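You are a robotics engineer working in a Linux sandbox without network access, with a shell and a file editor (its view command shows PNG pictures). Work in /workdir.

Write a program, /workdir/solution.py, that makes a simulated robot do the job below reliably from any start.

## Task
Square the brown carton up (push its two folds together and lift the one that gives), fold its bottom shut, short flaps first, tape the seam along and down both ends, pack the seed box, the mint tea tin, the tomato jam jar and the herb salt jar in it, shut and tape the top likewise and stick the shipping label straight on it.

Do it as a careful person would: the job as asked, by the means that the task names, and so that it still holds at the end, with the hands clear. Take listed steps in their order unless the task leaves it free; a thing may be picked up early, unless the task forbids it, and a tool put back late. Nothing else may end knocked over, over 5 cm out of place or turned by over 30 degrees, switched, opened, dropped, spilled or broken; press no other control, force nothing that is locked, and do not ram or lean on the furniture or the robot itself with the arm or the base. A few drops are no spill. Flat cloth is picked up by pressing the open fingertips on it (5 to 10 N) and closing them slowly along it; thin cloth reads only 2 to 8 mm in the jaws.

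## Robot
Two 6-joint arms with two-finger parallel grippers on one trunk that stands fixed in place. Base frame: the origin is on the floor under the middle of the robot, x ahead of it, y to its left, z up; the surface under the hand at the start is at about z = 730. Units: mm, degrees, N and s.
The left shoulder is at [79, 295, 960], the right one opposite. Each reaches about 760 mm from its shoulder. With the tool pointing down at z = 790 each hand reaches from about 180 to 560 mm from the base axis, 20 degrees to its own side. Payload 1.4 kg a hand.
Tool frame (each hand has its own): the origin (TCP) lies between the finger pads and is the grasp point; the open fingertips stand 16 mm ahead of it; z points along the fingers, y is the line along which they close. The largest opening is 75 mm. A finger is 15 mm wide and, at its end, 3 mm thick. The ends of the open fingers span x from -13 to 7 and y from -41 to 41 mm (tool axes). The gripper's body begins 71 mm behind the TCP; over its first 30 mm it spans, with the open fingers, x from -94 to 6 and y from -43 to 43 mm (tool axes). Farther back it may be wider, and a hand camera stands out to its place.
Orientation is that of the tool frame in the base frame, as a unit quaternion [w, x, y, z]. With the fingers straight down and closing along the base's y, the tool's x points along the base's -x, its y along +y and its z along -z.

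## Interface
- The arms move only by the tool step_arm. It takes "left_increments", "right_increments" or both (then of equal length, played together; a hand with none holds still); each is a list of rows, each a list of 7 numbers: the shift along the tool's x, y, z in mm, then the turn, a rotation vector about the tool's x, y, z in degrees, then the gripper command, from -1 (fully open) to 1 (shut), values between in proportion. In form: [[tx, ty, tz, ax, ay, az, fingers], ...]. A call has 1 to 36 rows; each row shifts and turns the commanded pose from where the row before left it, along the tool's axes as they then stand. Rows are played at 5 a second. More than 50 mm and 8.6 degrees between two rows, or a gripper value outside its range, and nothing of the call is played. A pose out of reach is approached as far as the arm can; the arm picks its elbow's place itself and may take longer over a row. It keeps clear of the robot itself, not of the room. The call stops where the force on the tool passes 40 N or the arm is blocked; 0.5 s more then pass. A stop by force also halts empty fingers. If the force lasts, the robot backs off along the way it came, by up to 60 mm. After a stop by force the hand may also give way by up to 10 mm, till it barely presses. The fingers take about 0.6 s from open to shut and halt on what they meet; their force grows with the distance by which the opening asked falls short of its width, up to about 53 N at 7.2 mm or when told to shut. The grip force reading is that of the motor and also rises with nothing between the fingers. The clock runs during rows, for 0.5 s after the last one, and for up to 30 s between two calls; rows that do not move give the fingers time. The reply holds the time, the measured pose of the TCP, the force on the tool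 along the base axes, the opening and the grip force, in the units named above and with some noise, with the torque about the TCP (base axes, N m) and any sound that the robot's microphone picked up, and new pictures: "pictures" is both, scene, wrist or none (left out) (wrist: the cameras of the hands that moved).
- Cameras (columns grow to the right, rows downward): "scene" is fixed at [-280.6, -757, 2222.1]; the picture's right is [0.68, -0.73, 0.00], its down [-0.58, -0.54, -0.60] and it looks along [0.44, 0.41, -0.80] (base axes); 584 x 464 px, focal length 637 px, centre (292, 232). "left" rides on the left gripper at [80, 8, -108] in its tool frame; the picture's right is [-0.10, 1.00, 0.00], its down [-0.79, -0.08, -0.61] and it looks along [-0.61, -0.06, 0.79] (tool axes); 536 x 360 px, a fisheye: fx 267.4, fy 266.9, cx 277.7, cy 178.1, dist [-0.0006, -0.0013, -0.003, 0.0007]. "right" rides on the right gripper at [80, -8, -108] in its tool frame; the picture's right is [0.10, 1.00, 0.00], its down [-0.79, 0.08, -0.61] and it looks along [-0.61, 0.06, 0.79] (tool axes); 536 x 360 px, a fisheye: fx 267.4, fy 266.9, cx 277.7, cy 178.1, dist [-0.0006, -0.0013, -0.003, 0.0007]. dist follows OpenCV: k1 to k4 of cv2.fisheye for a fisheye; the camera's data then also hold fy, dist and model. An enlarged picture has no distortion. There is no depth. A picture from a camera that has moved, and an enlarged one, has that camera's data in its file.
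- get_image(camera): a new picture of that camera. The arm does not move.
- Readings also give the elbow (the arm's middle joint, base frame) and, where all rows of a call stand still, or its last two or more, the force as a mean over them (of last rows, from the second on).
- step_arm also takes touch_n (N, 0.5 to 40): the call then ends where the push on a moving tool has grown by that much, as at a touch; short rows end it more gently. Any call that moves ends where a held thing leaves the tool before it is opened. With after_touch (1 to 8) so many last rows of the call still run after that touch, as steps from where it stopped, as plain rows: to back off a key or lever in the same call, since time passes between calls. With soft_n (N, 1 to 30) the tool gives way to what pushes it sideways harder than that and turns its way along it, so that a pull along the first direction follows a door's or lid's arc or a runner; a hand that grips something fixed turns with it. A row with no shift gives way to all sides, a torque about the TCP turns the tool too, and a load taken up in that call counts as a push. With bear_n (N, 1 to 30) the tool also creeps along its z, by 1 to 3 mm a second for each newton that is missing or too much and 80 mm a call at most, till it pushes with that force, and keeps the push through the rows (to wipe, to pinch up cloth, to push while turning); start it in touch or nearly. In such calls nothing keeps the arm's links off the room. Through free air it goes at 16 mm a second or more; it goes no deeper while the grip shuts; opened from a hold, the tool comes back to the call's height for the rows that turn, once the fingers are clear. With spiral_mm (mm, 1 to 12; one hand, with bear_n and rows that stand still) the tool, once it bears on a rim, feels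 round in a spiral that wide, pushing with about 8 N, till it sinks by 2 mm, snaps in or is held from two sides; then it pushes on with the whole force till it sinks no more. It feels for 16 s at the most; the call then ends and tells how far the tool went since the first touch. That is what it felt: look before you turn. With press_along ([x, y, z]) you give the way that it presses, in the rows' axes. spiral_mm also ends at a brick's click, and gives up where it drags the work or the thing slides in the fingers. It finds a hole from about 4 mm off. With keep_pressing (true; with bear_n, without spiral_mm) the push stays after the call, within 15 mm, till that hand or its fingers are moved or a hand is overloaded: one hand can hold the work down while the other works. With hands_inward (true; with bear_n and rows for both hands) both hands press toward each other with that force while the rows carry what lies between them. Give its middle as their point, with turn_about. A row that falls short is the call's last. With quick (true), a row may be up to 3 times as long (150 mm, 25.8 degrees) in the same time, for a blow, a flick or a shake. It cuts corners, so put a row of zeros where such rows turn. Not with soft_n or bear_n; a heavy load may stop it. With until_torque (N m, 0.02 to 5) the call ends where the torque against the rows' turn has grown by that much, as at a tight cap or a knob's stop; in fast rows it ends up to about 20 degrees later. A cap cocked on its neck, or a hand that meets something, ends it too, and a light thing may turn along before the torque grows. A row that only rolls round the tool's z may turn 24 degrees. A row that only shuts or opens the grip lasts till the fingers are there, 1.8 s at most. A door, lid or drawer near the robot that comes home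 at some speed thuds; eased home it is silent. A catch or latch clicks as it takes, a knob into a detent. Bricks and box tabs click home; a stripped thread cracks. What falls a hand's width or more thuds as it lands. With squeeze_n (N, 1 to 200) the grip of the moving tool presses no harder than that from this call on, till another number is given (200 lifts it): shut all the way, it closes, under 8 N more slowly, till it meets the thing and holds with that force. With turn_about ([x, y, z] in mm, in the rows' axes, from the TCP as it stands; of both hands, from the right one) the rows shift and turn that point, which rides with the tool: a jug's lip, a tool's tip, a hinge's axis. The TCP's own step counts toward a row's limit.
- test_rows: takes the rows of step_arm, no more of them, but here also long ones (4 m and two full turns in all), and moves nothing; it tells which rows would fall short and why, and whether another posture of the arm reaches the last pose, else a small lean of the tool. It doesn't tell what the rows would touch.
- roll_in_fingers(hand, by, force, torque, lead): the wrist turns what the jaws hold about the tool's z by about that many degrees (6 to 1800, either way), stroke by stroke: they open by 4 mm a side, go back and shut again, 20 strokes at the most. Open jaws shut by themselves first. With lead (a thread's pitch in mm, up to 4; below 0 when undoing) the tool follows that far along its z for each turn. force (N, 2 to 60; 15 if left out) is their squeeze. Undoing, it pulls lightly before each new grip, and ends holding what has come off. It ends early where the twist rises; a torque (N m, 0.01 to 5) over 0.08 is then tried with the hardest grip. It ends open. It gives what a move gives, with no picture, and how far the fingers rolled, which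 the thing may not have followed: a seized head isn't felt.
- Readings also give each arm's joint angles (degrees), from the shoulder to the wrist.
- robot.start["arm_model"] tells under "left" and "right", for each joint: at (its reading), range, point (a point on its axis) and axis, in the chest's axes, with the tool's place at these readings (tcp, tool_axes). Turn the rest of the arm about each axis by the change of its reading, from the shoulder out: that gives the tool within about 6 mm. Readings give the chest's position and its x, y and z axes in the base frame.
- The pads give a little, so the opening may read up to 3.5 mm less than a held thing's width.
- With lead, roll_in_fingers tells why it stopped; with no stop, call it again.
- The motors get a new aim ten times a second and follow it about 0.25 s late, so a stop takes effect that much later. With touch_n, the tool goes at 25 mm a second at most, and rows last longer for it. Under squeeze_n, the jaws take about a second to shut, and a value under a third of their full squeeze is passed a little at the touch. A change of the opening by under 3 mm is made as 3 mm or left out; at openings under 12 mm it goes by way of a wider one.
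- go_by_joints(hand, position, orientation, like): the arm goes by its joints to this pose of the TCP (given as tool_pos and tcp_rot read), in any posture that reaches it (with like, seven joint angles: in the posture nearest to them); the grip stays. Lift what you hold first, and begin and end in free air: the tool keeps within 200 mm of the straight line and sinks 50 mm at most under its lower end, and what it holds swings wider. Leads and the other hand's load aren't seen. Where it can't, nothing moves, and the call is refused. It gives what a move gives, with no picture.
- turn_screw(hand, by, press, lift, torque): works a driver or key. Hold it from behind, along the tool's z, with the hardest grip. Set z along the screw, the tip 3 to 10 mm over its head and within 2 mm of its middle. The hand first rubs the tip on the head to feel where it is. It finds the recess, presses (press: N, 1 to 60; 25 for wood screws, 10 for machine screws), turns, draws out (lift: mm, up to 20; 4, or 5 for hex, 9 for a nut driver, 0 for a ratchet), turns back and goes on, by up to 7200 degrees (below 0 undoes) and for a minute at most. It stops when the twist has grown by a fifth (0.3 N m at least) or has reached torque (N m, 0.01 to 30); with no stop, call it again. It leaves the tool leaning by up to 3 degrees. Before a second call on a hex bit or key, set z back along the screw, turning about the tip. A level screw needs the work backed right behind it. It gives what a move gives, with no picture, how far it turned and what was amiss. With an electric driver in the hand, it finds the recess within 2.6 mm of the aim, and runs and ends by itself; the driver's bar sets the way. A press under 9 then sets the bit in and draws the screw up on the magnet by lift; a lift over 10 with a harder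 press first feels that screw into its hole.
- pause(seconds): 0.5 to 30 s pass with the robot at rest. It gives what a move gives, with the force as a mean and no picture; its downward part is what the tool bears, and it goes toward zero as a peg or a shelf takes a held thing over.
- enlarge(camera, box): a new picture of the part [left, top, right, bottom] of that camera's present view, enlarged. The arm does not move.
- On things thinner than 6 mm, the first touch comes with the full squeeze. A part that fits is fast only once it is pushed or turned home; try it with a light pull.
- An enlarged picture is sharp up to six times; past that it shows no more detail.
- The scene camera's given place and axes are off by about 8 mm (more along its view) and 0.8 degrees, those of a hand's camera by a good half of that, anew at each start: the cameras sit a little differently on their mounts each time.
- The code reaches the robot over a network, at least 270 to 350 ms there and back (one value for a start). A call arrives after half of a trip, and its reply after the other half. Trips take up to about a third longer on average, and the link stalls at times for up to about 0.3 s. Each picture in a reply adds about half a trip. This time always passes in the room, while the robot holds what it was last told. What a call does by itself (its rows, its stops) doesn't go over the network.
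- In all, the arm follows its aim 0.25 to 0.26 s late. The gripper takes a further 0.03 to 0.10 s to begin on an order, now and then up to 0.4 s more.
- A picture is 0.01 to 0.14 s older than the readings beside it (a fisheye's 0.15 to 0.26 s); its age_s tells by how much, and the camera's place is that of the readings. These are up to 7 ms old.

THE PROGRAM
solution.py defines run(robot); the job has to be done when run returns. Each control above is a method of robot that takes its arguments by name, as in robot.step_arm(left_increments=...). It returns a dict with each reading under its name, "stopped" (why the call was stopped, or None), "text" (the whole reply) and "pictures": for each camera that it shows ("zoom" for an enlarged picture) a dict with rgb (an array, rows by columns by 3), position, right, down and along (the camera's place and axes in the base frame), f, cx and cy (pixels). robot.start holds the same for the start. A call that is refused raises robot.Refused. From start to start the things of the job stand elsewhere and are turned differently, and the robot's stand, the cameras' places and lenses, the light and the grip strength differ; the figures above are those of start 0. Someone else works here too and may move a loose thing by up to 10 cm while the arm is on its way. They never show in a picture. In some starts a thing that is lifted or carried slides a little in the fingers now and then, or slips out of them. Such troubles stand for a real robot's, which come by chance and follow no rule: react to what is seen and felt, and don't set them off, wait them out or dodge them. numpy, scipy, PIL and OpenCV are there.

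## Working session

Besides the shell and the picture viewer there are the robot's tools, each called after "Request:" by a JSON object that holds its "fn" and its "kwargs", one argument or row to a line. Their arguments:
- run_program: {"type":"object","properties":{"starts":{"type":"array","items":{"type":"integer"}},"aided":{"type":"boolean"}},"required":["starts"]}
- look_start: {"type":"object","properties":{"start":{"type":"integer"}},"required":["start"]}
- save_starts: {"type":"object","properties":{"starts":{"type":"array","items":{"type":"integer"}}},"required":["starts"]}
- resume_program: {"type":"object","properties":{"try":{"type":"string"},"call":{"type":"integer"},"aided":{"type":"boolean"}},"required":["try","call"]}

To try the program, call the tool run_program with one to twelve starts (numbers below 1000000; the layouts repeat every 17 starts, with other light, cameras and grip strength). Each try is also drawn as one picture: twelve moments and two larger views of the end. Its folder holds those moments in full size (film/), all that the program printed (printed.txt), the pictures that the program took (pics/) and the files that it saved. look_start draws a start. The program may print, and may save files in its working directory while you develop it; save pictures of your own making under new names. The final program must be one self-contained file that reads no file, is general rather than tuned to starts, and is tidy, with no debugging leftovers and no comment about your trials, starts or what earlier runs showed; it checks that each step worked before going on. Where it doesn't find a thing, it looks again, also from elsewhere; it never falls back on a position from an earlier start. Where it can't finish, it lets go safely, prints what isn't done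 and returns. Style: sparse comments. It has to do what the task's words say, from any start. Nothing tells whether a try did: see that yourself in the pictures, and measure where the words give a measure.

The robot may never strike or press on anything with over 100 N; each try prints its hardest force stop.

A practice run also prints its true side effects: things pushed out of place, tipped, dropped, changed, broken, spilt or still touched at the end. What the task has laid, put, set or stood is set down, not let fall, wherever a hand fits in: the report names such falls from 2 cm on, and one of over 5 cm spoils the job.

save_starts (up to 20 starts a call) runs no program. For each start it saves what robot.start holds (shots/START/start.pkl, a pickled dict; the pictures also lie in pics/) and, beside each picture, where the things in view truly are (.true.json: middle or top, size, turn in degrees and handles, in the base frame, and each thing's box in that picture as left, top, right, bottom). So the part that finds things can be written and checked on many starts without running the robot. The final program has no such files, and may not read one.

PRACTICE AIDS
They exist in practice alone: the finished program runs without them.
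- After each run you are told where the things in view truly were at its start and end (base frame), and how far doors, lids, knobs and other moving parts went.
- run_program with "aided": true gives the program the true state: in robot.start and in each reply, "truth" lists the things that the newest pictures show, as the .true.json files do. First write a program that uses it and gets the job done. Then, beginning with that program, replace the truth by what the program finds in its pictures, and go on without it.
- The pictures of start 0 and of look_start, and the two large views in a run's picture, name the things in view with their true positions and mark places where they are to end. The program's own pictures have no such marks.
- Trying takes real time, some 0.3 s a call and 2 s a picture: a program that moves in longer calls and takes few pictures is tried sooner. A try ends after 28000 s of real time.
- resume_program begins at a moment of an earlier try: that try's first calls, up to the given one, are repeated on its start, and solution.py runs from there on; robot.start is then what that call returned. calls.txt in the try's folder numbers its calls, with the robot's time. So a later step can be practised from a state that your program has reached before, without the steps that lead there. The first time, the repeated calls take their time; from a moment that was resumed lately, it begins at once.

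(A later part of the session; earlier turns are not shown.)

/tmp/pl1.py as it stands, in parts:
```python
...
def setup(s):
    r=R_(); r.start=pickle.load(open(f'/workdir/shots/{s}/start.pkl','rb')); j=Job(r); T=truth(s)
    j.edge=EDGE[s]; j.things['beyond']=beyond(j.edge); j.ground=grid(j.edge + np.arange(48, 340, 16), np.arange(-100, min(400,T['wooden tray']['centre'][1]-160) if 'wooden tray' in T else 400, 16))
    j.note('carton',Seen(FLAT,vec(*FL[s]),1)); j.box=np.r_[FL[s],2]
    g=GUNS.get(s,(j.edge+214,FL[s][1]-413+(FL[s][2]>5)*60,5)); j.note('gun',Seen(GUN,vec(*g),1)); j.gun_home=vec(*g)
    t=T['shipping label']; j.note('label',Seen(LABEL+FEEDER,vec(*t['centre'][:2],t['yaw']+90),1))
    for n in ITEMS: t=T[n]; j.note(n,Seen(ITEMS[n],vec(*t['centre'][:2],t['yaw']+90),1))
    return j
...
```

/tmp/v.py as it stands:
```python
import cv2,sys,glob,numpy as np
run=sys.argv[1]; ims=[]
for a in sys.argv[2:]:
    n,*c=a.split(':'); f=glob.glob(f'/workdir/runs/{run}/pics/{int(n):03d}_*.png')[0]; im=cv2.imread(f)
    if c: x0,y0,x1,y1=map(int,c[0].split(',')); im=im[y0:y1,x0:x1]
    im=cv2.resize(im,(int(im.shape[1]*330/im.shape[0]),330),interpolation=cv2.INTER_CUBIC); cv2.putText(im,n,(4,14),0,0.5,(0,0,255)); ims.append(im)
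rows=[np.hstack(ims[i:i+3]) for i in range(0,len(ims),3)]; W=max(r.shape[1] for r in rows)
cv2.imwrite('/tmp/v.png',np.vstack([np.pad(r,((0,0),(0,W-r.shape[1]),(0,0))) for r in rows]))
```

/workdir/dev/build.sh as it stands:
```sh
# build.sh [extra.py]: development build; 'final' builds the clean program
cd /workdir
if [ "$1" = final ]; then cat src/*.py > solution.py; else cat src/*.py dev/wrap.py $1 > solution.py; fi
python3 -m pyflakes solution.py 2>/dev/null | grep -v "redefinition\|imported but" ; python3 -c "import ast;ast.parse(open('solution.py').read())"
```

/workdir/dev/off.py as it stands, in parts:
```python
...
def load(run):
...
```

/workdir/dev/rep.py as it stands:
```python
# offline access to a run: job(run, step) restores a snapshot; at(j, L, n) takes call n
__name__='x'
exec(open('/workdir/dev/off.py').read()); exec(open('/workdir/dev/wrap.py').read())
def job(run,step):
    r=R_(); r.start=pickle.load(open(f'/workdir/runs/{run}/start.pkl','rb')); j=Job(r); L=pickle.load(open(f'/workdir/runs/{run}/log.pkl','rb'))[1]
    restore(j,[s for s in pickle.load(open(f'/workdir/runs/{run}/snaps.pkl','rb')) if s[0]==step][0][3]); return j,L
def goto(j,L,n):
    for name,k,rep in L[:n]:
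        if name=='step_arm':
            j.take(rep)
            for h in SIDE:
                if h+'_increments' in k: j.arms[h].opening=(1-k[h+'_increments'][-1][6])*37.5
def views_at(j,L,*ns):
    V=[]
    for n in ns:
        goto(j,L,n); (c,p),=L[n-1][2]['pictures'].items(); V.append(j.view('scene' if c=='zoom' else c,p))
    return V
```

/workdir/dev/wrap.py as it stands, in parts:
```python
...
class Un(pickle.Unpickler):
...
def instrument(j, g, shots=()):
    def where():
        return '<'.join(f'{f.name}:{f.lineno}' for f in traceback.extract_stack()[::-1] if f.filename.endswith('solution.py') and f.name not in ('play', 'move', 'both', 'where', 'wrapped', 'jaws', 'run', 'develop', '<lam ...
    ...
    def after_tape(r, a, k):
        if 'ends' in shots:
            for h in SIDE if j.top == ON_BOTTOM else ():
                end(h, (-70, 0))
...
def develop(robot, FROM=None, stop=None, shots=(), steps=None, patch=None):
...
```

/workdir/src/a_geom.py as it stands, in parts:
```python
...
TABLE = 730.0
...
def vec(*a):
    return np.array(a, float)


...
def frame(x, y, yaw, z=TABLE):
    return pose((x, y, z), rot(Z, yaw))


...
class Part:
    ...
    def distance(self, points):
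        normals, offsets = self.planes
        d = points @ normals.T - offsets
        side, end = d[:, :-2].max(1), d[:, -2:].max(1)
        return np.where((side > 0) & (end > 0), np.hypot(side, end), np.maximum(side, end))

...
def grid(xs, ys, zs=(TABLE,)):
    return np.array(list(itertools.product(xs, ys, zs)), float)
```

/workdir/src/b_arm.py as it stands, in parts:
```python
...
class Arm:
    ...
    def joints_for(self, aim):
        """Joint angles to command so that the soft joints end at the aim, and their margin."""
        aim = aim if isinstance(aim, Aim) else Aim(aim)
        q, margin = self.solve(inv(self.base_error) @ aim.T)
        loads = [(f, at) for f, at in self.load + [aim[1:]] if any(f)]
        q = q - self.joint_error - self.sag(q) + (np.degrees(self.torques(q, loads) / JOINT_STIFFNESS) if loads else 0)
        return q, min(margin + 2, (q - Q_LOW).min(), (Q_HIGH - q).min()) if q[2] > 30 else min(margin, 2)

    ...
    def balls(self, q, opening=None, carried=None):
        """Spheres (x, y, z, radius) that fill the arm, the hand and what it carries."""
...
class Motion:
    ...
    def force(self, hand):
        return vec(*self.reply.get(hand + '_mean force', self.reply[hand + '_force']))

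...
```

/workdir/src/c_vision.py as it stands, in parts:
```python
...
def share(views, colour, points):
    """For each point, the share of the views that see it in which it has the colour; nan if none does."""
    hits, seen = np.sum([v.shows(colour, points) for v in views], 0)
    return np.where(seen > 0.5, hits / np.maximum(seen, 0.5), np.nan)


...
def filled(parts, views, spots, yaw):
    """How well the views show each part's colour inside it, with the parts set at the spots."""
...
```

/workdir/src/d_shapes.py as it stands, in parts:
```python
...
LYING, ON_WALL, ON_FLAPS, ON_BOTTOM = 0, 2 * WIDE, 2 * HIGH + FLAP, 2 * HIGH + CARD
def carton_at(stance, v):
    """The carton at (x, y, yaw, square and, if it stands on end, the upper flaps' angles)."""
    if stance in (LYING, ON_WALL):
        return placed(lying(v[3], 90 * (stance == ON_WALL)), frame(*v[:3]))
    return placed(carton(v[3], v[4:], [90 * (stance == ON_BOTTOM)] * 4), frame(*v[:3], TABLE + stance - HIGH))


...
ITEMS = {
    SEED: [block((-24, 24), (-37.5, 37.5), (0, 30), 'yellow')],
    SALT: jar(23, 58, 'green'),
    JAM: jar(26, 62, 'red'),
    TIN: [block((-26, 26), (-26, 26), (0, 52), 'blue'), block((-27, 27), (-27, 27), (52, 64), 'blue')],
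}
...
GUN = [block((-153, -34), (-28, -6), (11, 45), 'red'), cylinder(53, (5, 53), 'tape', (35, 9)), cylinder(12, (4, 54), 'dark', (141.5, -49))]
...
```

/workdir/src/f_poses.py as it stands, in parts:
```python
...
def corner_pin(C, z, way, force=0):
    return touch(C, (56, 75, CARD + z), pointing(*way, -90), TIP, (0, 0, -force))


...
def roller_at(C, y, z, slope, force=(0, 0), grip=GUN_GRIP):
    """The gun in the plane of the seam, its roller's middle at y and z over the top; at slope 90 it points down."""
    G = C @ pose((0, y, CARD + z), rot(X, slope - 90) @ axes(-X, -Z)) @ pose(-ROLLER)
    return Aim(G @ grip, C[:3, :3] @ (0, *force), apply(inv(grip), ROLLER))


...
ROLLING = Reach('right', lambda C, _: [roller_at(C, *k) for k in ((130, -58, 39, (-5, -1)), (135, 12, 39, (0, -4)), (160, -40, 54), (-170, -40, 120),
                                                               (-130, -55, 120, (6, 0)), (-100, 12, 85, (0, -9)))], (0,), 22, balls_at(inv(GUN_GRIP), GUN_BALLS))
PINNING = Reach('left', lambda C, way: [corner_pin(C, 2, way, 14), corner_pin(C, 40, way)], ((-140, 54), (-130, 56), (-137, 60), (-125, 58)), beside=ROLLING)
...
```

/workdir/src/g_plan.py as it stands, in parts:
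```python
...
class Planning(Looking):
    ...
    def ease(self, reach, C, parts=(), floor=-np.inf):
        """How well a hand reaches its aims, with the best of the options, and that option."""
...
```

```bash
cd /workdir; cat src/*.py | sed -n '2004p;2007p' | cut -c1-140; cat > /tmp/b5.py <<'E'
__name__='x'
exec(open('/workdir/dev/pl1.py').read())
I=lambda v:'('+','.join('%.0f'%x for x in np.ravel(v))+')'
j=setup(0)
for place,top in (((425,-150,36),ON_FLAPS),((425,-150,31),ON_BOTTOM),((395,-195,31),ON_FLAPS)):
    C=frame(*place,TABLE+top)
    for way in PINNING.options+((-120,50),(-110,50),(-150,50)):
        q,m=j.left.joints_for(corner_pin(C,2,way,14)); a=j.left.balls(q,0); out=[]
        for k in ((-30,12,85),(0,12,77),(35,12,70),(60,12,57),(90,12,42),(135,12,39),(130,-58,39),(162,40,75)):
            b=j.right.balls(j.right.joints_for(roller_at(C,*k))[0],22,ROLLING.carried)
            d=np.linalg.norm(a[:,None,:3]-b[None,:,:3],axis=2)-a[:,3:]-b[:,3]; i,n=np.unravel_index(d.argmin(),d.shape); out.append('%.0f[%d,%d]'%(d.min(),i,n-len(b)))
        print(place,way,'m%.0f'%m,*out)
    print(j.ease(PINNING,C))
E
python3 /tmp/b5.py
```

```text
            self.move(right=roller(y - lag, min(level, 12) + 3, 39, 0, 6), mm=6, hold=2)
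        self.move(right=[roller(max(reached()[0], 132), -12, 39, 0, 2), roller(130, -12, 39, -7, 1)], mm=7, hold=2)
(425, -150, 36) (-140, 54) m22 117[45,-9] 94[45,-9] 72[44,-9] 60[46,-9] 41[6,-20] -2[6,-20] 29[6,-20] 61[89,-10]
(425, -150, 36) (-130, 56) m40 118[45,-9] 95[45,-9] 71[44,-9] 58[46,-9] 52[46,-9] 16[6,-20] 18[89,-3] 44[89,-10]
(425, -150, 36) (-137, 60) m33 117[45,-9] 93[45,-9] 71[44,-9] 60[44,-9] 51[6,-20] 6[6,-20] 40[89,-3] 62[89,-9]
(425, -150, 36) (-125, 58) m41 119[45,-9] 95[44,-9] 70[44,-9] 58[46,-9] 51[46,-9] 25[89,-12] 7[89,-3] 38[89,-10]
(425, -150, 36) (-120, 50) m50 122[45,-9] 97[44,-9] 71[46,-9] 56[46,-9] 35[89,-2] 3[89,-2] -10[89,-4] 20[89,-10]
(425, -150, 36) (-110, 50) m57 124[44,-9] 99[44,-9] 72[46,-9] 56[46,-9] 26[89,-2] -9[89,-12] -31[89,-4] 8[89,-10]
(425, -150, 36) (-150, 50) m-2 117[49,-9] 94[45,-9] 72[45,-9] 60[46,-9] 49[10,-20] 29[6,-78] 6[6,-19] 76[89,-10]
(8.0, (-130, 56))
(425, -150, 31) (-140, 54) m15 118[45,-9] 95[45,-9] 73[44,-9] 60[46,-9] 13[6,-20] -20[6,-20] 36[6,-20] 63[89,-10]
(425, -150, 31) (-130, 56) m37 119[45,-9] 95[45,-9] 71[44,-9] 58[46,-9] 44[6,-20] 13[6,-20] 19[89,-3] 45[89,-10]
(425, -150, 31) (-137, 60) m24 118[45,-9] 95[45,-9] 72[44,-9] 61[44,-9] 24[6,-20] -8[6,-20] 41[89,-3] 64[89,-9]
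(425, -150, 31) (-125, 58) m38 119[45,-9] 95[44,-9] 70[44,-9] 58[46,-9] 50[46,-9] 25[89,-12] 7[89,-3] 39[89,-10]
(425, -150, 31) (-120, 50) m47 121[45,-9] 96[44,-9] 71[46,-9] 56[46,-9] 35[89,-2] 3[89,-2] -10[89,-4] 20[89,-10]
(425, -150, 31) (-110, 50) m53 123[44,-9] 97[44,-9] 71[46,-9] 55[46,-9] 26[89,-2] -10[89,-2] -31[89,-4] 8[89,-10]
(425, -150, 31) (-150, 50) m-8 121[62,-11] 98[49,-9] 74[45,-9] 60[46,-9] 21[10,-20] -7[6,-17] -17[6,-20] 74[13,-79]
(8.0, (-130, 56))
(395, -195, 31) (-140, 54) m14 117[45,-9] 94[45,-9] 72[44,-9] 60[46,-9] 50[6,-20] 6[6,-20] 20[6,-20] 61[89,-10]
(395, -195, 31) (-130, 56) m37 119[45,-9] 95[45,-9] 71[44,-9] 59[46,-9] 52[46,-9] 18[6,-20] 18[89,-3] 44[89,-10]
(395, -195, 31) (-137, 60) m26 117[45,-9] 94[45,-9] 71[44,-9] 60[44,-9] 55[46,-9] 10[6,-20] 39[6,-20] 62[89,-9]
(395, -195, 31) (-125, 58) m41 119[45,-9] 95[44,-9] 71[44,-9] 58[46,-9] 51[46,-9] 25[89,-12] 7[89,-3] 38[89,-10]
(395, -195, 31) (-120, 50) m47 122[45,-9] 97[44,-9] 72[46,-9] 57[46,-9] 36[89,-2] 4[89,-2] -10[89,-4] 20[89,-10]
(395, -195, 31) (-110, 50) m58 125[44,-9] 99[44,-9] 73[46,-9] 57[46,-9] 27[89,-2] -9[89,-12] -30[89,-4] 8[89,-10]
(395, -195, 31) (-150, 50) m-10 123[62,-11] 100[49,-9] 77[45,-9] 62[46,-9] 51[10,-20] 34[10,-18] 6[6,-20] 73[57,-9]
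(8.0, (-130, 56))
```

```bash
cd /workdir; sed -i "s/for h in SIDE if j.top == ON_BOTTOM else ():/for h in SIDE:/; /hook('turn_over'/d" dev/wrap.py; cat > /tmp/t2.py <<'E'
def packed(j, first):
    for n in ITEMS: j.things.pop(n, None); j.packed[n] = None
    j.top, j.box = ON_BOTTOM, vec(456,-119,15,91,-1,3,1,1); j.things['carton'] = carton_at(j.top, j.box)
    return 7
def run(robot):
    if robot.start['clock'] > 1000: develop(robot, '064_start8', shots=('ends','fold_long','lay_label','take_label'), patch=packed)
    else: develop(robot, '064_start0', stop=5, shots=('ends',))
E
sh dev/build.sh /tmp/t2.py; cat > /tmp/b6.py <<'E'
exec(open('/workdir/dev/rep.py').read())
for run in ('064_start13','064_start8','064_start0'):
    j,L=job(run,1); print(j.known['gun'].parts is GUN, j.edge)
    ns=[i+1 for i,c in enumerate(L[:45]) if c[0]=='get_image' and c[1]['camera']!='scene'][:15]
    views=views_at(j,L,*ns)
    xs = np.arange(100, 450, 5); strip = grid(xs, range(-500, 300, 20))
    bare = np.where(np.min([p.distance(strip) for p in j.things['carton']], 0) > 25, share(views, 'plain', strip), np.nan)
    bare = np.ma.masked_invalid(bare.reshape(len(xs), -1)).mean(1).filled(0.45)
    print(run,max(xs[np.cumsum(0.45 - bare).argmax()] + 3, 130),(bare[:42]*100).astype(int))
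E
python3 /tmp/b6.py
```

```text
True 208
064_start13 133 [ 0  0  0  0  0  0 14 52 96 95 92 78 74 90 92 89 89 87 79 83 79 76 72 65 65 66 68 65 64 66 70 75 73 76 81 85 84 84 80 80 82 86]
True 278
064_start8 278 [ 0  0  0  0  0  0  0  1  1  4  4  4  4  4  6  6  5  5  4  4  4  5  5  6  6  6  5  5  5  5  4  3  2  2  5 37 65 92 89 88 84 78]
True 233
064_start0 233 [ 0  0  0  0  0  0  2  5  3  1  3  3  3  4  4  3  4  5  4  4  4  3  4  3  4 16 33 46 58 70 85 93 91 90 90 91 91 92 92 93 92 92]
```

Request:
{"fn": "resume_program", "kwargs": {
  "try": "runs/064_start8",
  "call": 423,
  "aided": true
}}

```text
start 8: the program ran to its end; ended at 1988 s after 332 calls; force stops 1, the hardest at 40 N; side effects: none; picture: runs/066_start8/film.png
truly, at the start (base frame, mm): seed box middle [498.0, 88.0, 745.0], turned 154.0 degrees; brown carton inside top [415.0, -137.0, 813.0], turned -90.0 degrees; mint tea tin middle [384.0, 212.0, 762.0], turned -20.0 degrees; tomato jam jar middle [361.0, 18.0, 761.0], turned 155.0 degrees; herb salt jar middle [469.0, 184.0, 759.0], turned -72.0 degrees; shipping label middle [595.0, 128.0, 805.0], turned -90.0 degrees; brown carton left bottom flap middle [373.0, -102.0, 738.0], turned to 0.0 degrees (shut 90.0, open 0.0); brown carton front bottom flap middle [369.0, -137.0, 732.0], turned to 0.0 degrees (shut 90.0, open 0.0); brown carton left wall middle [460.0, -102.0, 738.0], turned to 2.0 degrees (shut 90.0, open 0.0); brown carton back bottom flap middle [369.0, -297.0, 741.0], turned to 0.0 degrees (shut 90.0, open 0.0); brown carton right bottom flap middle [373.0, -332.0, 735.0], turned to -0.0 degrees (shut 90.0, open 0.0); label feeder middle [621.0, 128.0, 767.0], turned -90.0 degrees; brown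 carton back wall middle [460.0, -297.0, 741.0], turned to 178.0 degrees (shut 90.0, open 0.0); brown carton left top flap middle [547.0, -102.0, 738.0], turned to 0.0 degrees (shut 90.0, open 0.0); brown carton front top flap middle [551.0, -137.0, 732.0], turned to 0.0 degrees (shut 90.0, open 0.0); brown carton right wall middle [460.0, -332.0, 735.0], turned to 2.0 degrees (shut 90.0, open 0.0)
truly, at the end (base frame, mm): brown carton middle [545.0, -89.0, 782.0], turned -52.0 degrees; shipping label middle [446.0, -171.0, 835.0], turned -144.0 degrees; brown carton back top flap middle [448.0, -165.0, 833.0], turned to 90.1 degrees (shut 90.0, open 0.0); brown carton back wall middle [416.0, -190.0, 782.0], turned to 90.1 degrees (shut 90.0, open 0.0); brown carton right top flap middle [527.0, -200.0, 829.0], turned to 89.8 degrees (shut 90.0, open 0.0); brown carton left top flap middle [434.0, -79.0, 829.0], turned to 89.8 degrees (shut 90.0, open 0.0); brown carton front top flap middle [513.0, -114.0, 833.0], turned to 90.1 degrees (shut 90.0, open 0.0); brown carton right wall middle [552.0, -232.0, 782.0], turned to 89.9 degrees (shut 90.0, open 0.0); brown carton back bottom flap middle [448.0, -165.0, 732.0], turned to 90.0 degrees (shut 90.0, open 0.0); wooden tray middle [480.0, 546.0, 747.0], turned -90.0 degrees; red tape gun middle [494.0, -550.0, 759.0], turned 7.0 degrees; brown carton left wall middle [408.0, -47.0, 782.0], turned to 89.9 degrees (shut 90.0, open 0.0)
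truly, parts that move: brown carton left bottom flap turns from 90 (shut) to 0 (open) degrees: 0 at the start, -0.1 to 102.5 on the way, 89.7 at the end; brown carton front bottom flap turns from 90 (shut) to 0 (open) degrees: 0 at the start, -1.1 to 90.3 on the way, 90 at the end; brown carton left wall turns from 90 (shut) to 0 (open) degrees: 2 at the start, 2 to 135 on the way, 89.9 at the end; brown carton back bottom flap turns from 90 (shut) to 0 (open) degrees: 0 at the start, -15.6 to 90.3 on the way, 90 at the end; brown carton right bottom flap turns from 90 (shut) to 0 (open) degrees: -0 at the start, -0 to 108 on the way, 89.7 at the end; brown carton back wall turns from 90 (shut) to 0 (open) degrees: 178 at the start, 45 to 178 on the way, 90.1 at the end; brown carton left top flap turns from 90 (shut) to 0 (open) degrees: 0 at the start, 0 to 97.3 on the way, 89.8 at the end; brown carton front top flap turns from 90 (shut) to 0 (open) degrees: 0 at the start, -8.2 to 90.3 on the way, 90.1 at the end
7 fold the top s c0 t1210 | Mishap: the fingers missed the flap
Mishap: the fingers missed the flap
8 tape the top c97 t1432 | 9 put the tape g c237 t1859 | 10 stick the labe c249 t1880 | END
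t1988 real 2357
```

```bash
cd /workdir; ls -t runs | head -3
```

```text
066_start8
065_start13
064_start8
```

View /workdir/runs/066_start8/film.png

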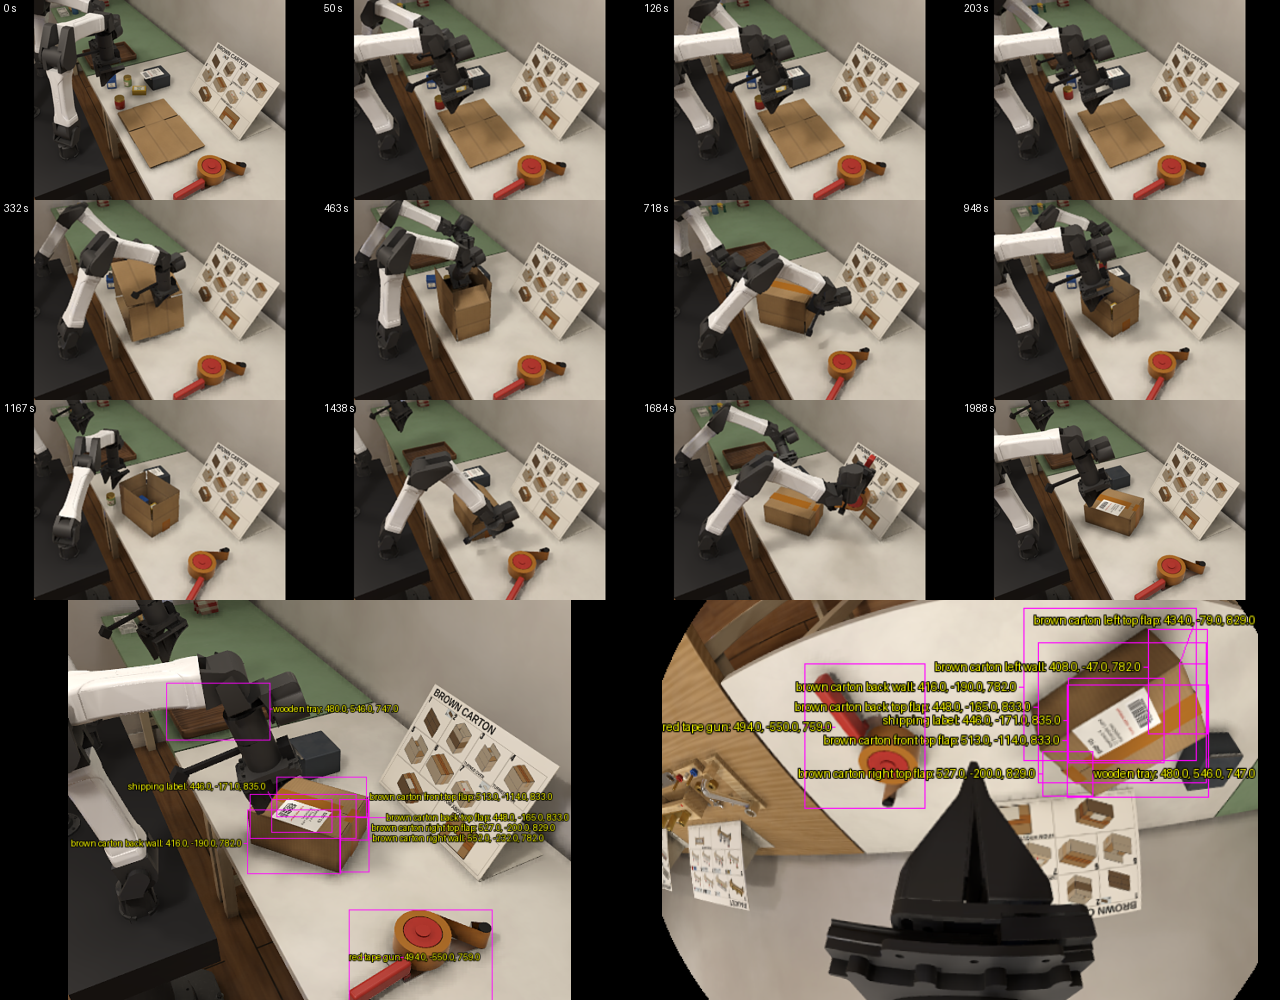

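```bash
cd /workdir; cat dev/d.sh; W=135 sh dev/d.sh 066_start8 7 8 'park\|fit\|option'
```

```text
# d.sh RUN FROM_STEP [TO_STEP] [grep -v pattern]
sed -n "/^===== $2 /,/^===== ${3:-99} /p" /workdir/runs/$1/dbg.txt | grep -v "travel:${4:+\|$4}" | sed -E 's/<[a-z_]+:[0-9]*//g; s/<[a-z_]*//g; s/ hand out of reach, approached as far as the arm can//; s/ front\([-0-9,]*\)//' | cut -c1-${W:-150}
===== 7 fold the top shut call 0
place_for (485,-165,0)
  5 t1223 hold_sides:1765 L(430,1,802) f(-1,2,0) w0 R(492,-235,801) f(4,-0,-1) w0 
  6 t1225 hold_sides:1766 L(430,-4,805) f(-5,10,2) w0 R(491,-230,802) f(1,-8,-1) w0 
  7 t1229 carry:1775 L(492,-45,803) f(-3,10,1) w0 R(486,-278,802) f(2,-8,-2) w0 
  8 t1231 carry:1776 L(489,-8,803) f(-0,0,-2) w0 R(491,-321,807) f(-3,2,-0) w0 
BOX (484,-161,-1,92,-1,4,1,1) true (490,-164,782) yaw-1 sq90 (90,-1,90,-1,90,0,90,0)
place_for (484,-161,-1)
  15 t1257 fold_short:1704 L(486,-19,883) f(1,0,1) w40 R(482,-304,883) f(-0,-0,2) w40 
  16 t1262 fold_short:1705 L(487,-106,824) f(-5,3,3) w40 R(482,-214,823) f(-0,0,4) w40 
  17 t1265 fold_short:1706 L(487,-62,880) f(5,-3,-0) w40 R(485,-259,883) f(-3,1,-0) w40 
  18 t1266 rise:399 L(488,-62,921) f(-3,2,-0) w40 R(485,-260,922) f(-1,0,-0) w40 
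BOX (484,-160,-1,92,-1,58,-1,59) true (490,-164,782) yaw-1 sq90 (90,-1,90,-1,90,51,90,52)
place_for (484,-160,-1)
  27 t1298 fold_long:1718 L(500,-125,948) f(-5,10,8) w43 R(484,-115,933) f(7,-14,-5) w0 left: row 1 (row 1: the arm would meet
      pic 28 (490,-164,782) yaw-1 sq90 (90,-1,90,-1,90,51,90,52)
  29 t1302 fold_long:1719 L(509,-136,958) f(-4,8,8) w0 
      pic 30 (490,-164,782) yaw-1 sq90 (90,-1,90,-1,90,51,90,52)
  31 t1304 attempt:1582 R(474,-113,930) f(7,-9,-5) w24 right: row 1 (row 1: the arm would mee
  32 t1306 attempt:1585 R(474,-113,930) f(7,-10,-6) w24 right: row 1 (row 1: the arm would mee
BOX (482,-166,-1,91,-1,58,0,58) true (490,-164,782) yaw-1 sq90 (90,-1,90,-1,90,51,90,52)
place_for (482,-166,-1)
  42 t1324 fold_long:1718 L(504,-127,950) f(-6,12,5) w44 R(479,-113,932) f(3,-11,-5) w0 left: row 1 (row 1: the arm would meet
      pic 43 (490,-164,782) yaw-1 sq90 (90,-1,90,-1,90,51,90,52)
  44 t1328 fold_long:1719 L(513,-137,961) f(-4,9,5) w0 
      pic 45 (490,-164,782) yaw-1 sq90 (90,-1,90,-1,90,51,90,52)
  46 t1330 attempt:1582 R(471,-110,932) f(2,-7,-6) w24 right: row 1 (row 1: the arm would mee
  47 t1332 attempt:1585 R(470,-110,932) f(2,-7,-5) w24 right: row 1 (row 1: the arm would mee
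BOX (484,-164,-1,91,-2,58,0,58) true (490,-164,782) yaw-1 sq90 (90,-1,90,-1,90,51,90,52)
place_for (484,-164,-1)
  59 t1363 fold_long:1718 L(571,-87,889) f(-5,3,1) w44 R(462,-101,890) f(-1,-0,1) w0 
      pic 60 (490,-164,782) yaw-1 sq90 (90,-1,90,-1,90,51,90,52)
  61 t1366 fold_long:1719 L(572,-87,888) f(1,0,1) w3 
      pic 62 (490,-164,782) yaw-1 sq90 (90,-1,90,-3,90,51,90,52)
  63 t1369 fold_long:1721 L(568,-84,888) f(6,3,1) w3 R(463,-101,830) f(-1,-3,6) w0 
      pic 64 (488,-156,782) yaw-3 sq90 (90,-1,90,1,90,93,90,95)
  65 t1372 fold_long:1722 L(526,-83,874) f(2,7,1) w3 
      pic 66 (488,-160,782) yaw-3 sq90 (90,-1,90,43,90,93,90,95)
  67 t1376 fold_long:1723 R(464,-98,922) f(0,-0,-2) w0 
      pic 68 (487,-164,782) yaw-2 sq90 (90,-1,90,44,90,87,90,86)
  69 t1380 fold_long:1724 L(509,-87,846) f(0,1,2) w3 R(513,-182,889) f(0,1,-0) w0 
      pic 70 (488,-166,782) yaw-3 sq90 (90,-1,90,76,90,89,90,89)
  71 t1383 fold_long:1725 R(511,-184,850) f(-2,0,3) w0 
      pic 72 (488,-166,782) yaw-3 sq90 (90,-1,90,77,90,89,90,89)
  73 t1385 fold_long:1726 L(513,-85,848) f(-0,1,2) w14 
      pic 74 (488,-166,782) yaw-3 sq90 (90,-1,90,77,90,89,90,89)
  75 t1388 fold_long:1727 L(502,-37,847) f(1,-1,-3) w14 
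      pic 76 (488,-166,782) yaw-3 sq90 (90,-1,90,76,90,89,90,89)
  77 t1392 fold_long:1728 R(509,-186,838) f(-0,0,6) w0 L(405,-23,895) f(2,-0,-1) w44 
      pic 78 (488,-166,782) yaw-3 sq90 (90,-1,90,87,90,90,90,90)
  79 t1394 fold_long:1733 L(404,-84,888) f(-1,1,2) w44 
      pic 80 (488,-166,782) yaw-3 sq90 (90,-1,90,88,90,90,90,90)
  81 t1397 fold_long:1734 L(403,-84,889) f(1,0,1) w3 
      pic 82 (488,-166,782) yaw-3 sq90 (90,-0,90,88,90,90,90,90)
  83 t1401 fold_long:1736 L(439,-84,877) f(-4,0,0) w3 
      pic 84 (488,-166,782) yaw-2 sq90 (90,36,90,89,90,90,90,90)
  85 t1405 fold_long:1737 R(514,-185,926) f(0,0,-1) w0 
      pic 86 (488,-166,782) yaw-2 sq90 (90,36,90,49,90,87,90,87)
  87 t1409 fold_long:1738 L(459,-84,846) f(-2,-1,1) w3 
      pic 88 (491,-165,782) yaw-1 sq90 (90,75,90,49,90,89,90,89)
  89 t1412 fold_long:1739 L(444,-83,870) f(2,-1,-2) w22 
      pic 90 (490,-163,782) yaw-1 sq90 (90,42,90,49,90,87,90,87)
  91 t1414 fold_long:1740 L(453,-29,875) f(3,-1,-3) w22 
      pic 92 (490,-163,782) yaw-1 sq90 (90,40,90,49,90,87,90,87)
BOX (483,-161,-1,92,39,87,51,87) true (490,-163,782) yaw-1 sq90 (90,40,90,49,90,87,90,87)
===== 8 tape the top call 97
```

```bash
cd /workdir; grep -n "^  2[3-7] \|^  5[5-9] \|^  4[01] \|option" runs/066_start8/dbg.txt | head -36 | sed -E 's/<[a-z_]+:[0-9]*//g' | cut -c1-220;  W=150 sh dev/d.sh 066_start8 8 9 'park\|fit\|option\|hold_sides'
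```

```text
3:option left 0
4:option right -8
5:option left 0
6:option right -8
20:option left 0
21:option right 0
30:  23 t1288 travel:452<fold_sh L(492,-157,976) f(-3,3,-1) w40 
35:option left 75
36:option left 82
37:option right 95
38:  25 t1295 travel:452 R(473,-113,938) f(3,-19,-3) w0 
39:  26 t1296 travel:452 L(498,-123,948) f(-7,13,8) w43 left hand out of reach, approached as far as the arm can: row 3 (row 3: the arm would meet
40:  27 t1298 fold_long:1718 L(500,-125,948) f(-5,10,8) w43 R(484,-115,933) f(7,-14,-5) w0 left hand out of reach, approached as far as the arm can: row 1 (row 1: the arm would meet
54:option left 75
55:option left 82
56:option right 95
57:  40 t1320 travel:452 R(474,-112,931) f(0,-8,-8) w8 right hand out of reach, approached as far as the arm can: row 1 (row 1: the arm would mee
58:  41 t1322 travel:452 L(504,-127,950) f(-7,13,4) w44 left hand out of reach, approached as far as the arm can: row 1 (row 1: the arm would meet
73:option left 75
74:option left 82
75:option right 95
76:  56 t1353 travel:452 R(433,-189,1135) f(0,0,-0) w0 
77:  57 t1357 travel:452 L(570,-50,891) f(-2,0,1) w44 
78:  59 t1363 fold_long:1718 L(571,-87,889) f(-5,3,1) w44 R(462,-101,890) f(-1,-0,1) w0 
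121:option left 0
122:option right -8
123:option left 0
124:option right -8
144:option left 32
145:option left (-130, 56)
199:option left 32
200:option left (-130, 56)
256:option left 32
257:option left (-130, 56)
325:option left (-1, 63)
337:option right 120
===== 8 tape the top call 97
place_for (470,-135,36)
  103 t1450 carry:1775 L(404,-38,808) f(-2,3,-3) w0 R(547,-225,802) f(1,-5,0) w0 
  104 t1453 carry:1776 L(384,-3,804) f(1,-2,-2) w0 R(567,-257,807) f(-4,2,0) w0 
BOX (472,-135,38,92,41,87,51,87) true (478,-138,782) yaw38 sq90 (90,40,90,49,90,87,90,87)
place_for (472,-135,38)
NOTE gun (482,-526,32) 0.57 true (483,-530,759) 122
  112 t1474 take_gun:1848 R(450,-565,740) f(0,0,1) w59 
  113 t1477 take_gun:1849 R(450,-566,739) f(0,-0,2) w22 
  114 t1479 fetch_gun:1947 R(449,-566,787) f(1,0,-6) w22 
  118 t1497 lay_tape:1983 L(429,-86,864) f(-1,-0,6) w75 
  119 t1500 lay_tape:1984 L(427,-83,832) f(-2,1,14) w39 
  120 t1502 lay_tape:1985 R(651,-340,926) f(0,-1,-1) w22 
        roller (-1,-147,-59)
  121 t1505 lay_tape:1986 R(638,-322,926) f(7,-6,-6) w22 heard: rip
        roller (1,-125,-59)
  122 t1508 lay_tape:1988 R(630,-312,987) f(7,-7,-6) w22 heard: snap, rip, rip
        roller (1,-124,-7)
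  123 t1510 lay_tape:1991 R(615,-292,990) f(2,0,-5) w22 heard: rip
        roller (-12,-83,11)
  124 t1512 lay_tape:1995 R(586,-259,1010) f(3,-1,0) w22 
        roller (-14,-68,9)
  125 t1517 lay_tape:1996 R(513,-163,1037) f(3,-1,2) w22 heard: snap, rip, rip
        roller (-4,-35,8)
  126 t1520 lay_tape:1997 L(432,-87,888) f(0,-0,-2) w40 
  127 t1523 lay_tape:1998 L(472,-39,880) f(0,1,1) w0 
  128 t1526 lay_tape:1999 L(470,-40,837) f(-0,-0,1) w0 
  129 t1528 lay_tape:2000 L(468,-38,829) f(1,-2,13) w0 
  130 t1535 lay_tape:2001 R(358,41,997) f(-0,-1,5) w22 heard: rip, rip, rip, rip
        roller (-2,91,7)
  131 t1537 lay_tape:2004 R(336,69,981) f(-1,-2,-3) w22 heard: rip
        roller (-6,128,-9)
  132 t1540 lay_tape:2007 R(332,75,967) f(-3,4,-3) w22 heard: rip
        roller (-6,123,-13)
  133 t1543 lay_tape:2010 R(331,75,923) f(-5,4,-2) w22 heard: rip, snap, rip
        roller (-5,123,-56)
  134 t1547 lay_tape:2015 R(355,45,954) f(-5,7,-4) w22 heard: snap
        roller (-1,124,-54)
  135 t1550 lay_tape:2018 R(377,16,1073) f(-0,-0,-6) w22 
        roller (1,159,44)
  136 t1555 lay_tape:2019 R(659,-352,1051) f(-5,2,-4) w22 L(473,-41,907) f(1,0,-1) w0 
        roller (-1,-189,47)
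  140 t1571 put_gun:1861 R(449,-569,752) f(0,-0,-3) w22 
  141 t1573 put_gun:1862 R(448,-568,741) f(-1,-1,-1) w22 
  142 t1574 put_gun:1865 R(448,-568,739) f(-2,2,4) w22 
  143 t1576 put_gun:1866 R(447,-568,738) f(-3,2,1) w55 
NOTE gun (482,-526,32) 1.00 true (482,-532,759) 122
  144 t1578 lay_gun:1872 R(450,-570,823) f(1,-0,-1) w55 
BOX (472,-136,37,92,90,90,103,90) true (479,-138,782) yaw38 sq90 (90,90,90,90,90,90,90,90)
place_for (472,-136,37)
NOTE gun (481,-527,32) 0.56 true (482,-532,759) 122
  153 t1601 take_gun:1848 R(449,-568,740) f(-0,0,1) w60 
  154 t1605 take_gun:1849 R(449,-568,737) f(1,-0,0) w22 
  155 t1606 fetch_gun:1947 R(448,-570,784) f(-0,-0,-5) w22 
  159 t1624 lay_tape:1983 L(427,-81,860) f(-1,0,1) w75 
  160 t1628 lay_tape:1984 L(418,-72,831) f(-4,4,23) w40 
  161 t1630 lay_tape:1985 R(652,-341,925) f(1,-0,-3) w22 
        roller (-1,-148,-60)
  162 t1633 lay_tape:1986 R(638,-323,925) f(6,-6,-5) w22 heard: rip
        roller (1,-125,-60)
  163 t1636 lay_tape:1988 R(631,-313,985) f(6,-6,-6) w22 heard: snap, rip, rip
        roller (1,-124,-9)
  164 t1638 lay_tape:1991 R(627,-306,999) f(6,-5,-2) w22 heard: rip
        roller (3,-116,5)
  165 t1639 lay_tape:1991 R(615,-292,990) f(-0,1,-6) w22 
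        roller (-13,-81,13)
  166 t1642 lay_tape:1995 R(587,-260,1008) f(3,-1,1) w22 
        roller (-13,-68,8)
  167 t1647 lay_tape:1996 R(514,-165,1037) f(3,-0,2) w22 heard: snap, rip, rip
        roller (-4,-38,7)
  168 t1649 lay_tape:1997 L(433,-86,885) f(0,-0,-2) w40 
  169 t1652 lay_tape:1998 L(473,-40,879) f(0,-0,1) w0 
  170 t1655 lay_tape:1999 L(471,-40,837) f(-0,0,1) w0 
  171 t1657 lay_tape:2000 L(471,-39,829) f(3,-0,12) w0 
  172 t1664 lay_tape:2001 R(357,40,997) f(0,-2,3) w22 heard: rip, rip, rip, rip, rip
        roller (-3,92,7)
  173 t1666 lay_tape:2004 R(337,68,985) f(-1,-2,1) w22 heard: rip
        roller (-4,127,-5)
  174 t1669 lay_tape:2007 R(334,74,965) f(-5,4,-3) w22 heard: rip
        roller (-6,123,-16)
  175 t1673 lay_tape:2010 R(332,74,921) f(-5,4,-2) w22 heard: rip, snap, rip
        roller (-5,123,-59)
  176 t1676 lay_tape:2015 R(356,44,952) f(-4,7,-5) w22 heard: snap
        roller (-1,123,-56)
  177 t1679 lay_tape:2018 R(380,17,1072) f(-0,1,-6) w22 
        roller (2,158,42)
  178 t1684 lay_tape:2019 R(658,-354,1052) f(-4,2,-4) w22 L(472,-40,909) f(1,-0,-1) w0 
        roller (-3,-191,47)
  182 t1700 put_gun:1861 R(448,-569,753) f(-0,-0,-3) w22 
  183 t1702 put_gun:1862 R(448,-570,740) f(-1,1,-2) w22 
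  184 t1703 put_gun:1865 R(447,-570,738) f(-0,0,0) w22 
  185 t1705 put_gun:1866 R(447,-569,737) f(0,-1,1) w55 
NOTE gun (481,-527,32) 1.00 true (481,-534,759) 121
  186 t1707 lay_gun:1872 R(449,-571,823) f(-0,0,-1) w55 
BOX (473,-136,37,92,90,90,105,90) true (480,-139,782) yaw38 sq90 (90,90,90,90,90,90,90,90)
place_for (473,-136,37)
NOTE gun (480,-530,32) 0.55 true (481,-534,759) 121
  195 t1730 take_gun:1848 R(448,-571,738) f(-0,-0,1) w60 
  196 t1733 take_gun:1849 R(447,-570,737) f(-2,1,1) w22 
  197 t1734 fetch_gun:1947 R(445,-572,784) f(1,-0,-6) w22 
  201 t1752 lay_tape:1983 L(429,-81,860) f(-0,-1,1) w75 
  202 t1756 lay_tape:1984 L(419,-71,831) f(-3,4,24) w40 
  203 t1757 lay_tape:1985 R(651,-342,925) f(-0,-1,-2) w22 
        roller (-2,-147,-60)
  204 t1761 lay_tape:1986 R(638,-324,926) f(6,-7,-5) w22 heard: rip
        roller (1,-125,-58)
  205 t1764 lay_tape:1988 R(631,-313,986) f(7,-6,-6) w22 heard: snap, rip, rip
        roller (1,-125,-8)
  206 t1765 lay_tape:1991 R(616,-295,991) f(0,1,-5) w22 heard: rip
        roller (-11,-87,10)
  207 t1768 lay_tape:1995 R(587,-261,1009) f(2,-1,0) w22 
        roller (-14,-69,8)
  208 t1773 lay_tape:1996 R(514,-164,1036) f(3,-1,1) w22 heard: snap, rip, rip
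        roller (-4,-36,7)
  209 t1775 lay_tape:1997 L(434,-87,887) f(1,0,-2) w40 
  210 t1779 lay_tape:1998 L(474,-40,881) f(-3,1,1) w0 
  211 t1781 lay_tape:1999 L(472,-41,837) f(-0,-0,1) w0 
  212 t1784 lay_tape:2000 L(472,-38,828) f(-3,1,12) w0 
  213 t1790 lay_tape:2001 R(359,39,996) f(0,-2,4) w22 heard: rip, rip, rip
        roller (-3,90,6)
  214 t1793 lay_tape:2004 R(336,68,980) f(-1,-2,-2) w22 heard: rip
        roller (-8,128,-10)
  215 t1795 lay_tape:2007 R(334,74,966) f(-4,5,-4) w22 heard: rip
        roller (-7,122,-14)
  216 t1799 lay_tape:2010 R(333,74,922) f(-4,5,-1) w22 heard: rip, snap, rip
        roller (-5,122,-57)
  217 t1802 lay_tape:2015 R(355,44,953) f(-2,7,-6) w22 heard: snap
        roller (-3,124,-55)
  218 t1806 lay_tape:2018 R(379,15,1073) f(-1,0,-6) w22 
        roller (-1,158,44)
  219 t1811 lay_tape:2019 R(657,-354,1051) f(-5,1,-4) w22 L(472,-40,908) f(2,-0,-1) w0 
        roller (-3,-190,46)
  223 t1827 put_gun:1861 R(447,-574,752) f(2,-0,-3) w22 
  224 t1828 put_gun:1862 R(446,-574,740) f(0,0,-2) w22 
  225 t1830 put_gun:1865 R(446,-573,738) f(1,-2,1) w22 
  226 t1832 put_gun:1866 R(445,-573,737) f(0,-0,1) w55 
NOTE gun (480,-530,32) 1.00 true (479,-537,759) 121
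  227 t1834 lay_gun:1872 R(448,-572,823) f(1,-0,-2) w55 
BOX (473,-136,38,92,86,90,106,90) true (480,-139,782) yaw38 sq90 (90,90,90,90,90,90,90,90)
      pic 235 end left
      pic 238 end right
===== 9 put the tape gun back call 237
```

```bash
cd /workdir; cat dev/v.py | head -20; grep -n "get_image\|enlarge" runs/066_start8/calls.txt | sed -n '1,400p' | awk -F: '{print $2}' | awk '$1>423+136 && $1<423+152' ; python3 - <<'E'
import pickle,sys
exec(open('/workdir/dev/rep.py').read())
L=pickle.load(open('/workdir/runs/066_start8/log.pkl','rb'))[1]
print([(i+1,list(c[2].get('pictures',{}))) for i,c in enumerate(L) if c[2].get('pictures') and 136<i<240])
print(L[121][2]['text'])
E
```

```text
# v.py RUN n[:x0,y0,x1,y1] ... : the first picture at or after call n of log.pkl -> /tmp/v.png
import cv2,sys,pickle,numpy as np
ims=[]
for a in sys.argv[1:]:
    if '_start' in a: L=pickle.load(open(f'/workdir/runs/{a}/log.pkl','rb'))[1]; continue
    n,*c=a.split(':'); n=int(n); n+=(n<0)*(len(L)+1)
    while not L[n-1][2].get('pictures'): n+=1
    im=np.ascontiguousarray(np.asarray(list(L[n-1][2]['pictures'].values())[0]['rgb'],np.uint8)[...,::-1])
    if c: x0,y0,x1,y1=map(int,c[0].split(',')); im=im[y0:y1,x0:x1]
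    im=cv2.resize(im,(int(im.shape[1]*300/im.shape[0]),300),interpolation=cv2.INTER_AREA if im.shape[0]>300 else cv2.INTER_CUBIC); cv2.putText(im,str(n),(4,14),0,0.5,(0,0,255)); ims.append(im)
rows=[np.hstack(ims[i:i+3]) for i in range(0,len(ims),3)]; W=max(r.shape[1] for r in rows)
cv2.imwrite('/tmp/v.png',np.vstack([np.pad(r,((0,0),(0,W-r.shape[1]),(0,0))) for r in rows]))
569 1582.9 s enlarge
570 1583.5 s get_image
572 1589.3 s get_image
574 1597.8 s enlarge
[(146, ['zoom']), (147, ['left']), (149, ['right']), (151, ['zoom']), (152, ['right']), (188, ['zoom']), (189, ['left']), (191, ['right']), (193, ['zoom']), (194, ['right']), (229, ['zoom']), (230, ['left']), (232, ['right']), (235, ['left']), (238, ['right']), (240, ['zoom'])]
clock: 1508.3
left_tool_pos: [428.4, -84.0, 851.9]
left_tcp_rot: [0.255, 0.442, 0.852, -0.119]
left_force: [-1.8, 0.4, 15.4]
left_mean force: [-1.48, 1.45, 15.72]
left_ft_torque: [-0.01, -0.03, 0.01]
left_width: 39.4
left_grasp_force: 0.0
left_joint angles: [45.7, 42.8, 0.0, 78.4, 26.4, 86.3, -8.1]
left_elbow: [198.9, 157.2, 1154.1]
right_tool_pos: [623.3, -325.3, 988.3]
right_tcp_rot: [0.618, -0.086, 0.698, 0.35]
right_force: [7.5, -6.5, -5.9]
right_mean force: [7.27, -6.76, -5.81]
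right_ft_torque: [-0.93, -0.76, 0.2]
right_width: 21.8
right_grasp_force: 56.8
right_joint angles: [-17.5, 37.3, 0.0, 101.3, -49.5, 35.9, 23.2]
right_elbow: [232.0, -354.1, 1169.9]
right joints allow a turn about the tool's z of: [80.0, -140.0]
chest position: [-0.1, -0.0, 959.9]
chest axes: [[1.0, 0.0, 0.0001], [0.0, 1.0, 0.0001], [-0.0001, -0.0001, 1.0]]
heard: snap, rip, rip
stops so far: 1, the hardest at 40 N
```

```bash
cd /workdir; python3 dev/v.py 066_start8 146 149 188 235 238 240
```

```text
(no output)
```

View /tmp/v.png

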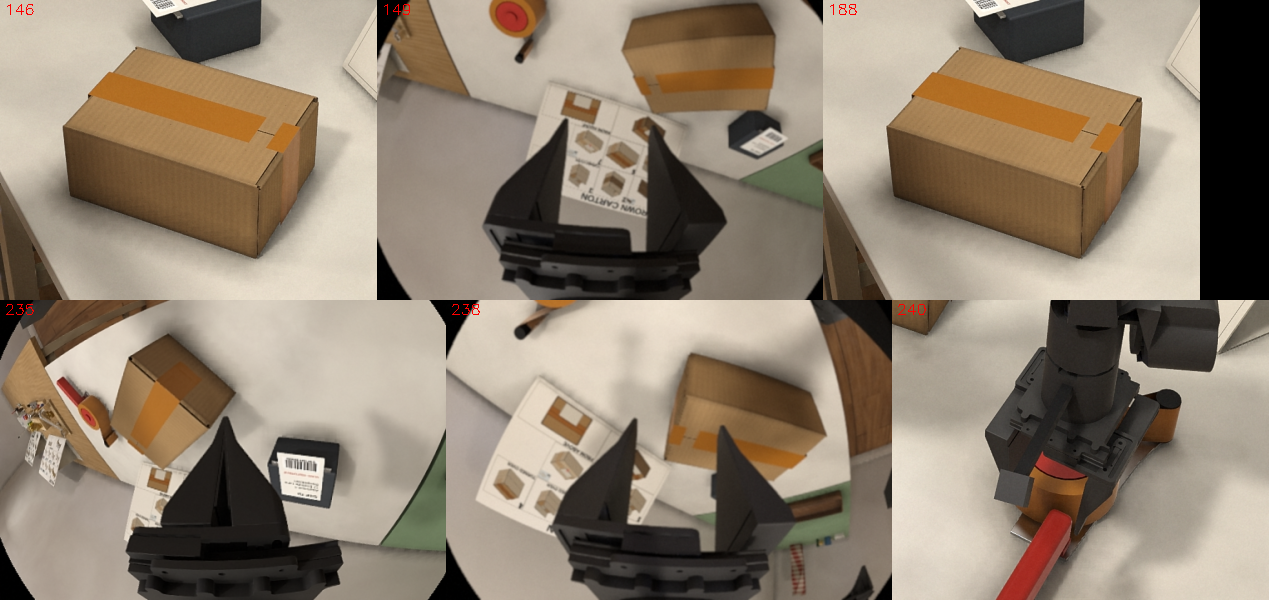

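```bash
cd /workdir
W=140 sh dev/d.sh 066_start8 9 99 'park\|option\|hold_sides\|pic'; grep -n "pic" runs/066_start8/dbg.txt | tail -32 | awk '{print $3}' | tr '\n' ' '
```

```text
===== 9 put the tape gun back call 237
NOTE gun (477,-532,32) 0.49 true (479,-537,759) 121
  242 t1867 take_gun:1848 R(425,-586,739) f(-0,-0,0) w60 
  243 t1870 take_gun:1849 R(425,-586,738) f(-2,1,1) w22 
  244 t1871 shift_gun:1909 R(423,-587,749) f(1,0,-6) w22 
  245 t1874 put_gun:1861 R(424,-572,752) f(-4,2,-3) w22 
  246 t1875 put_gun:1862 R(423,-572,740) f(-0,0,-3) w22 
  247 t1876 put_gun:1865 R(424,-572,738) f(-2,1,2) w22 
  248 t1878 put_gun:1866 R(423,-571,737) f(1,-1,0) w55 
NOTE gun (492,-544,8) 1.00 true (494,-550,759) 97
  249 t1880 lay_gun:1872 R(425,-572,823) f(1,-2,-2) w55 
NOTE gun (495,-545,8) 0.53 true (494,-550,759) 97
===== 10 stick the label on call 249
place_for (473,-136,38)
  254 t1889 take_label:2068>:2095 L(508,132,806) f(-2,0,2) w30 
  256 t1892 take_label:2069>:2095 L(544,132,802) f(-2,1,2) w30 
  258 t1895 take_label:2070>:2095 L(547,132,812) f(-6,0,5) w0 
  260 t1898 take_label:2071>:2095 L(543,132,841) f(2,-1,-2) w0 
  262 t1901 take_label:2072>:2095 L(544,131,925) f(1,-1,-2) w0 
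  265 t1906 lay_label:2078 L(426,-148,938) f(-2,3,0) w0 
  267 t1914 lay_label:2079 L(418,-133,845) f(-3,2,5) w0 
  270 t1921 lay_label:2081 R(465,-190,836) f(-2,-0,8) w0 
  272 t1923 lay_label:2082 L(416,-131,843) f(1,-2,-1) w10 
  274 t1926 lay_label:2083 L(402,-112,844) f(1,-2,-2) w10 
  276 t1929 lay_label:2084 L(388,-94,872) f(1,-2,-2) w10 
  278 t1932 lay_label:2085 R(469,-189,909) f(0,0,-2) w0 
  281 t1940 lay_label:2087 L(417,-127,870) f(-2,3,-0) w50 
  283 t1945 lay_label:2089 L(415,-128,856) f(0,1,-2) w50 
  285 t1951 lay_label:2089 L(430,-150,855) f(0,-1,-2) w50 
  287 t1957 lay_label:2089 L(449,-174,855) f(1,0,-2) w50 
  289 t1962 lay_label:2089 L(470,-201,855) f(-0,-0,-2) w50 
  291 t1965 rise:399 L(472,-201,915) f(-1,0,-2) w50 
68 70 72 74 76 78 80 82 84 86 88 90 92 235 238 255 257 259 261 263 266 268 271 273 275 277 279 282 284 286 288 290 
```

```bash
cd /workdir; python3 dev/v.py 066_start8 253 257 263 266 268 271 275 279 282 286 -3 -1
```

```text
Traceback (most recent call last):
  File "/workdir/dev/v.py", line 7, in <module>
    while not L[n-1][2].get('pictures'): n+=1
              ~^^^^^
IndexError: list index out of range
```

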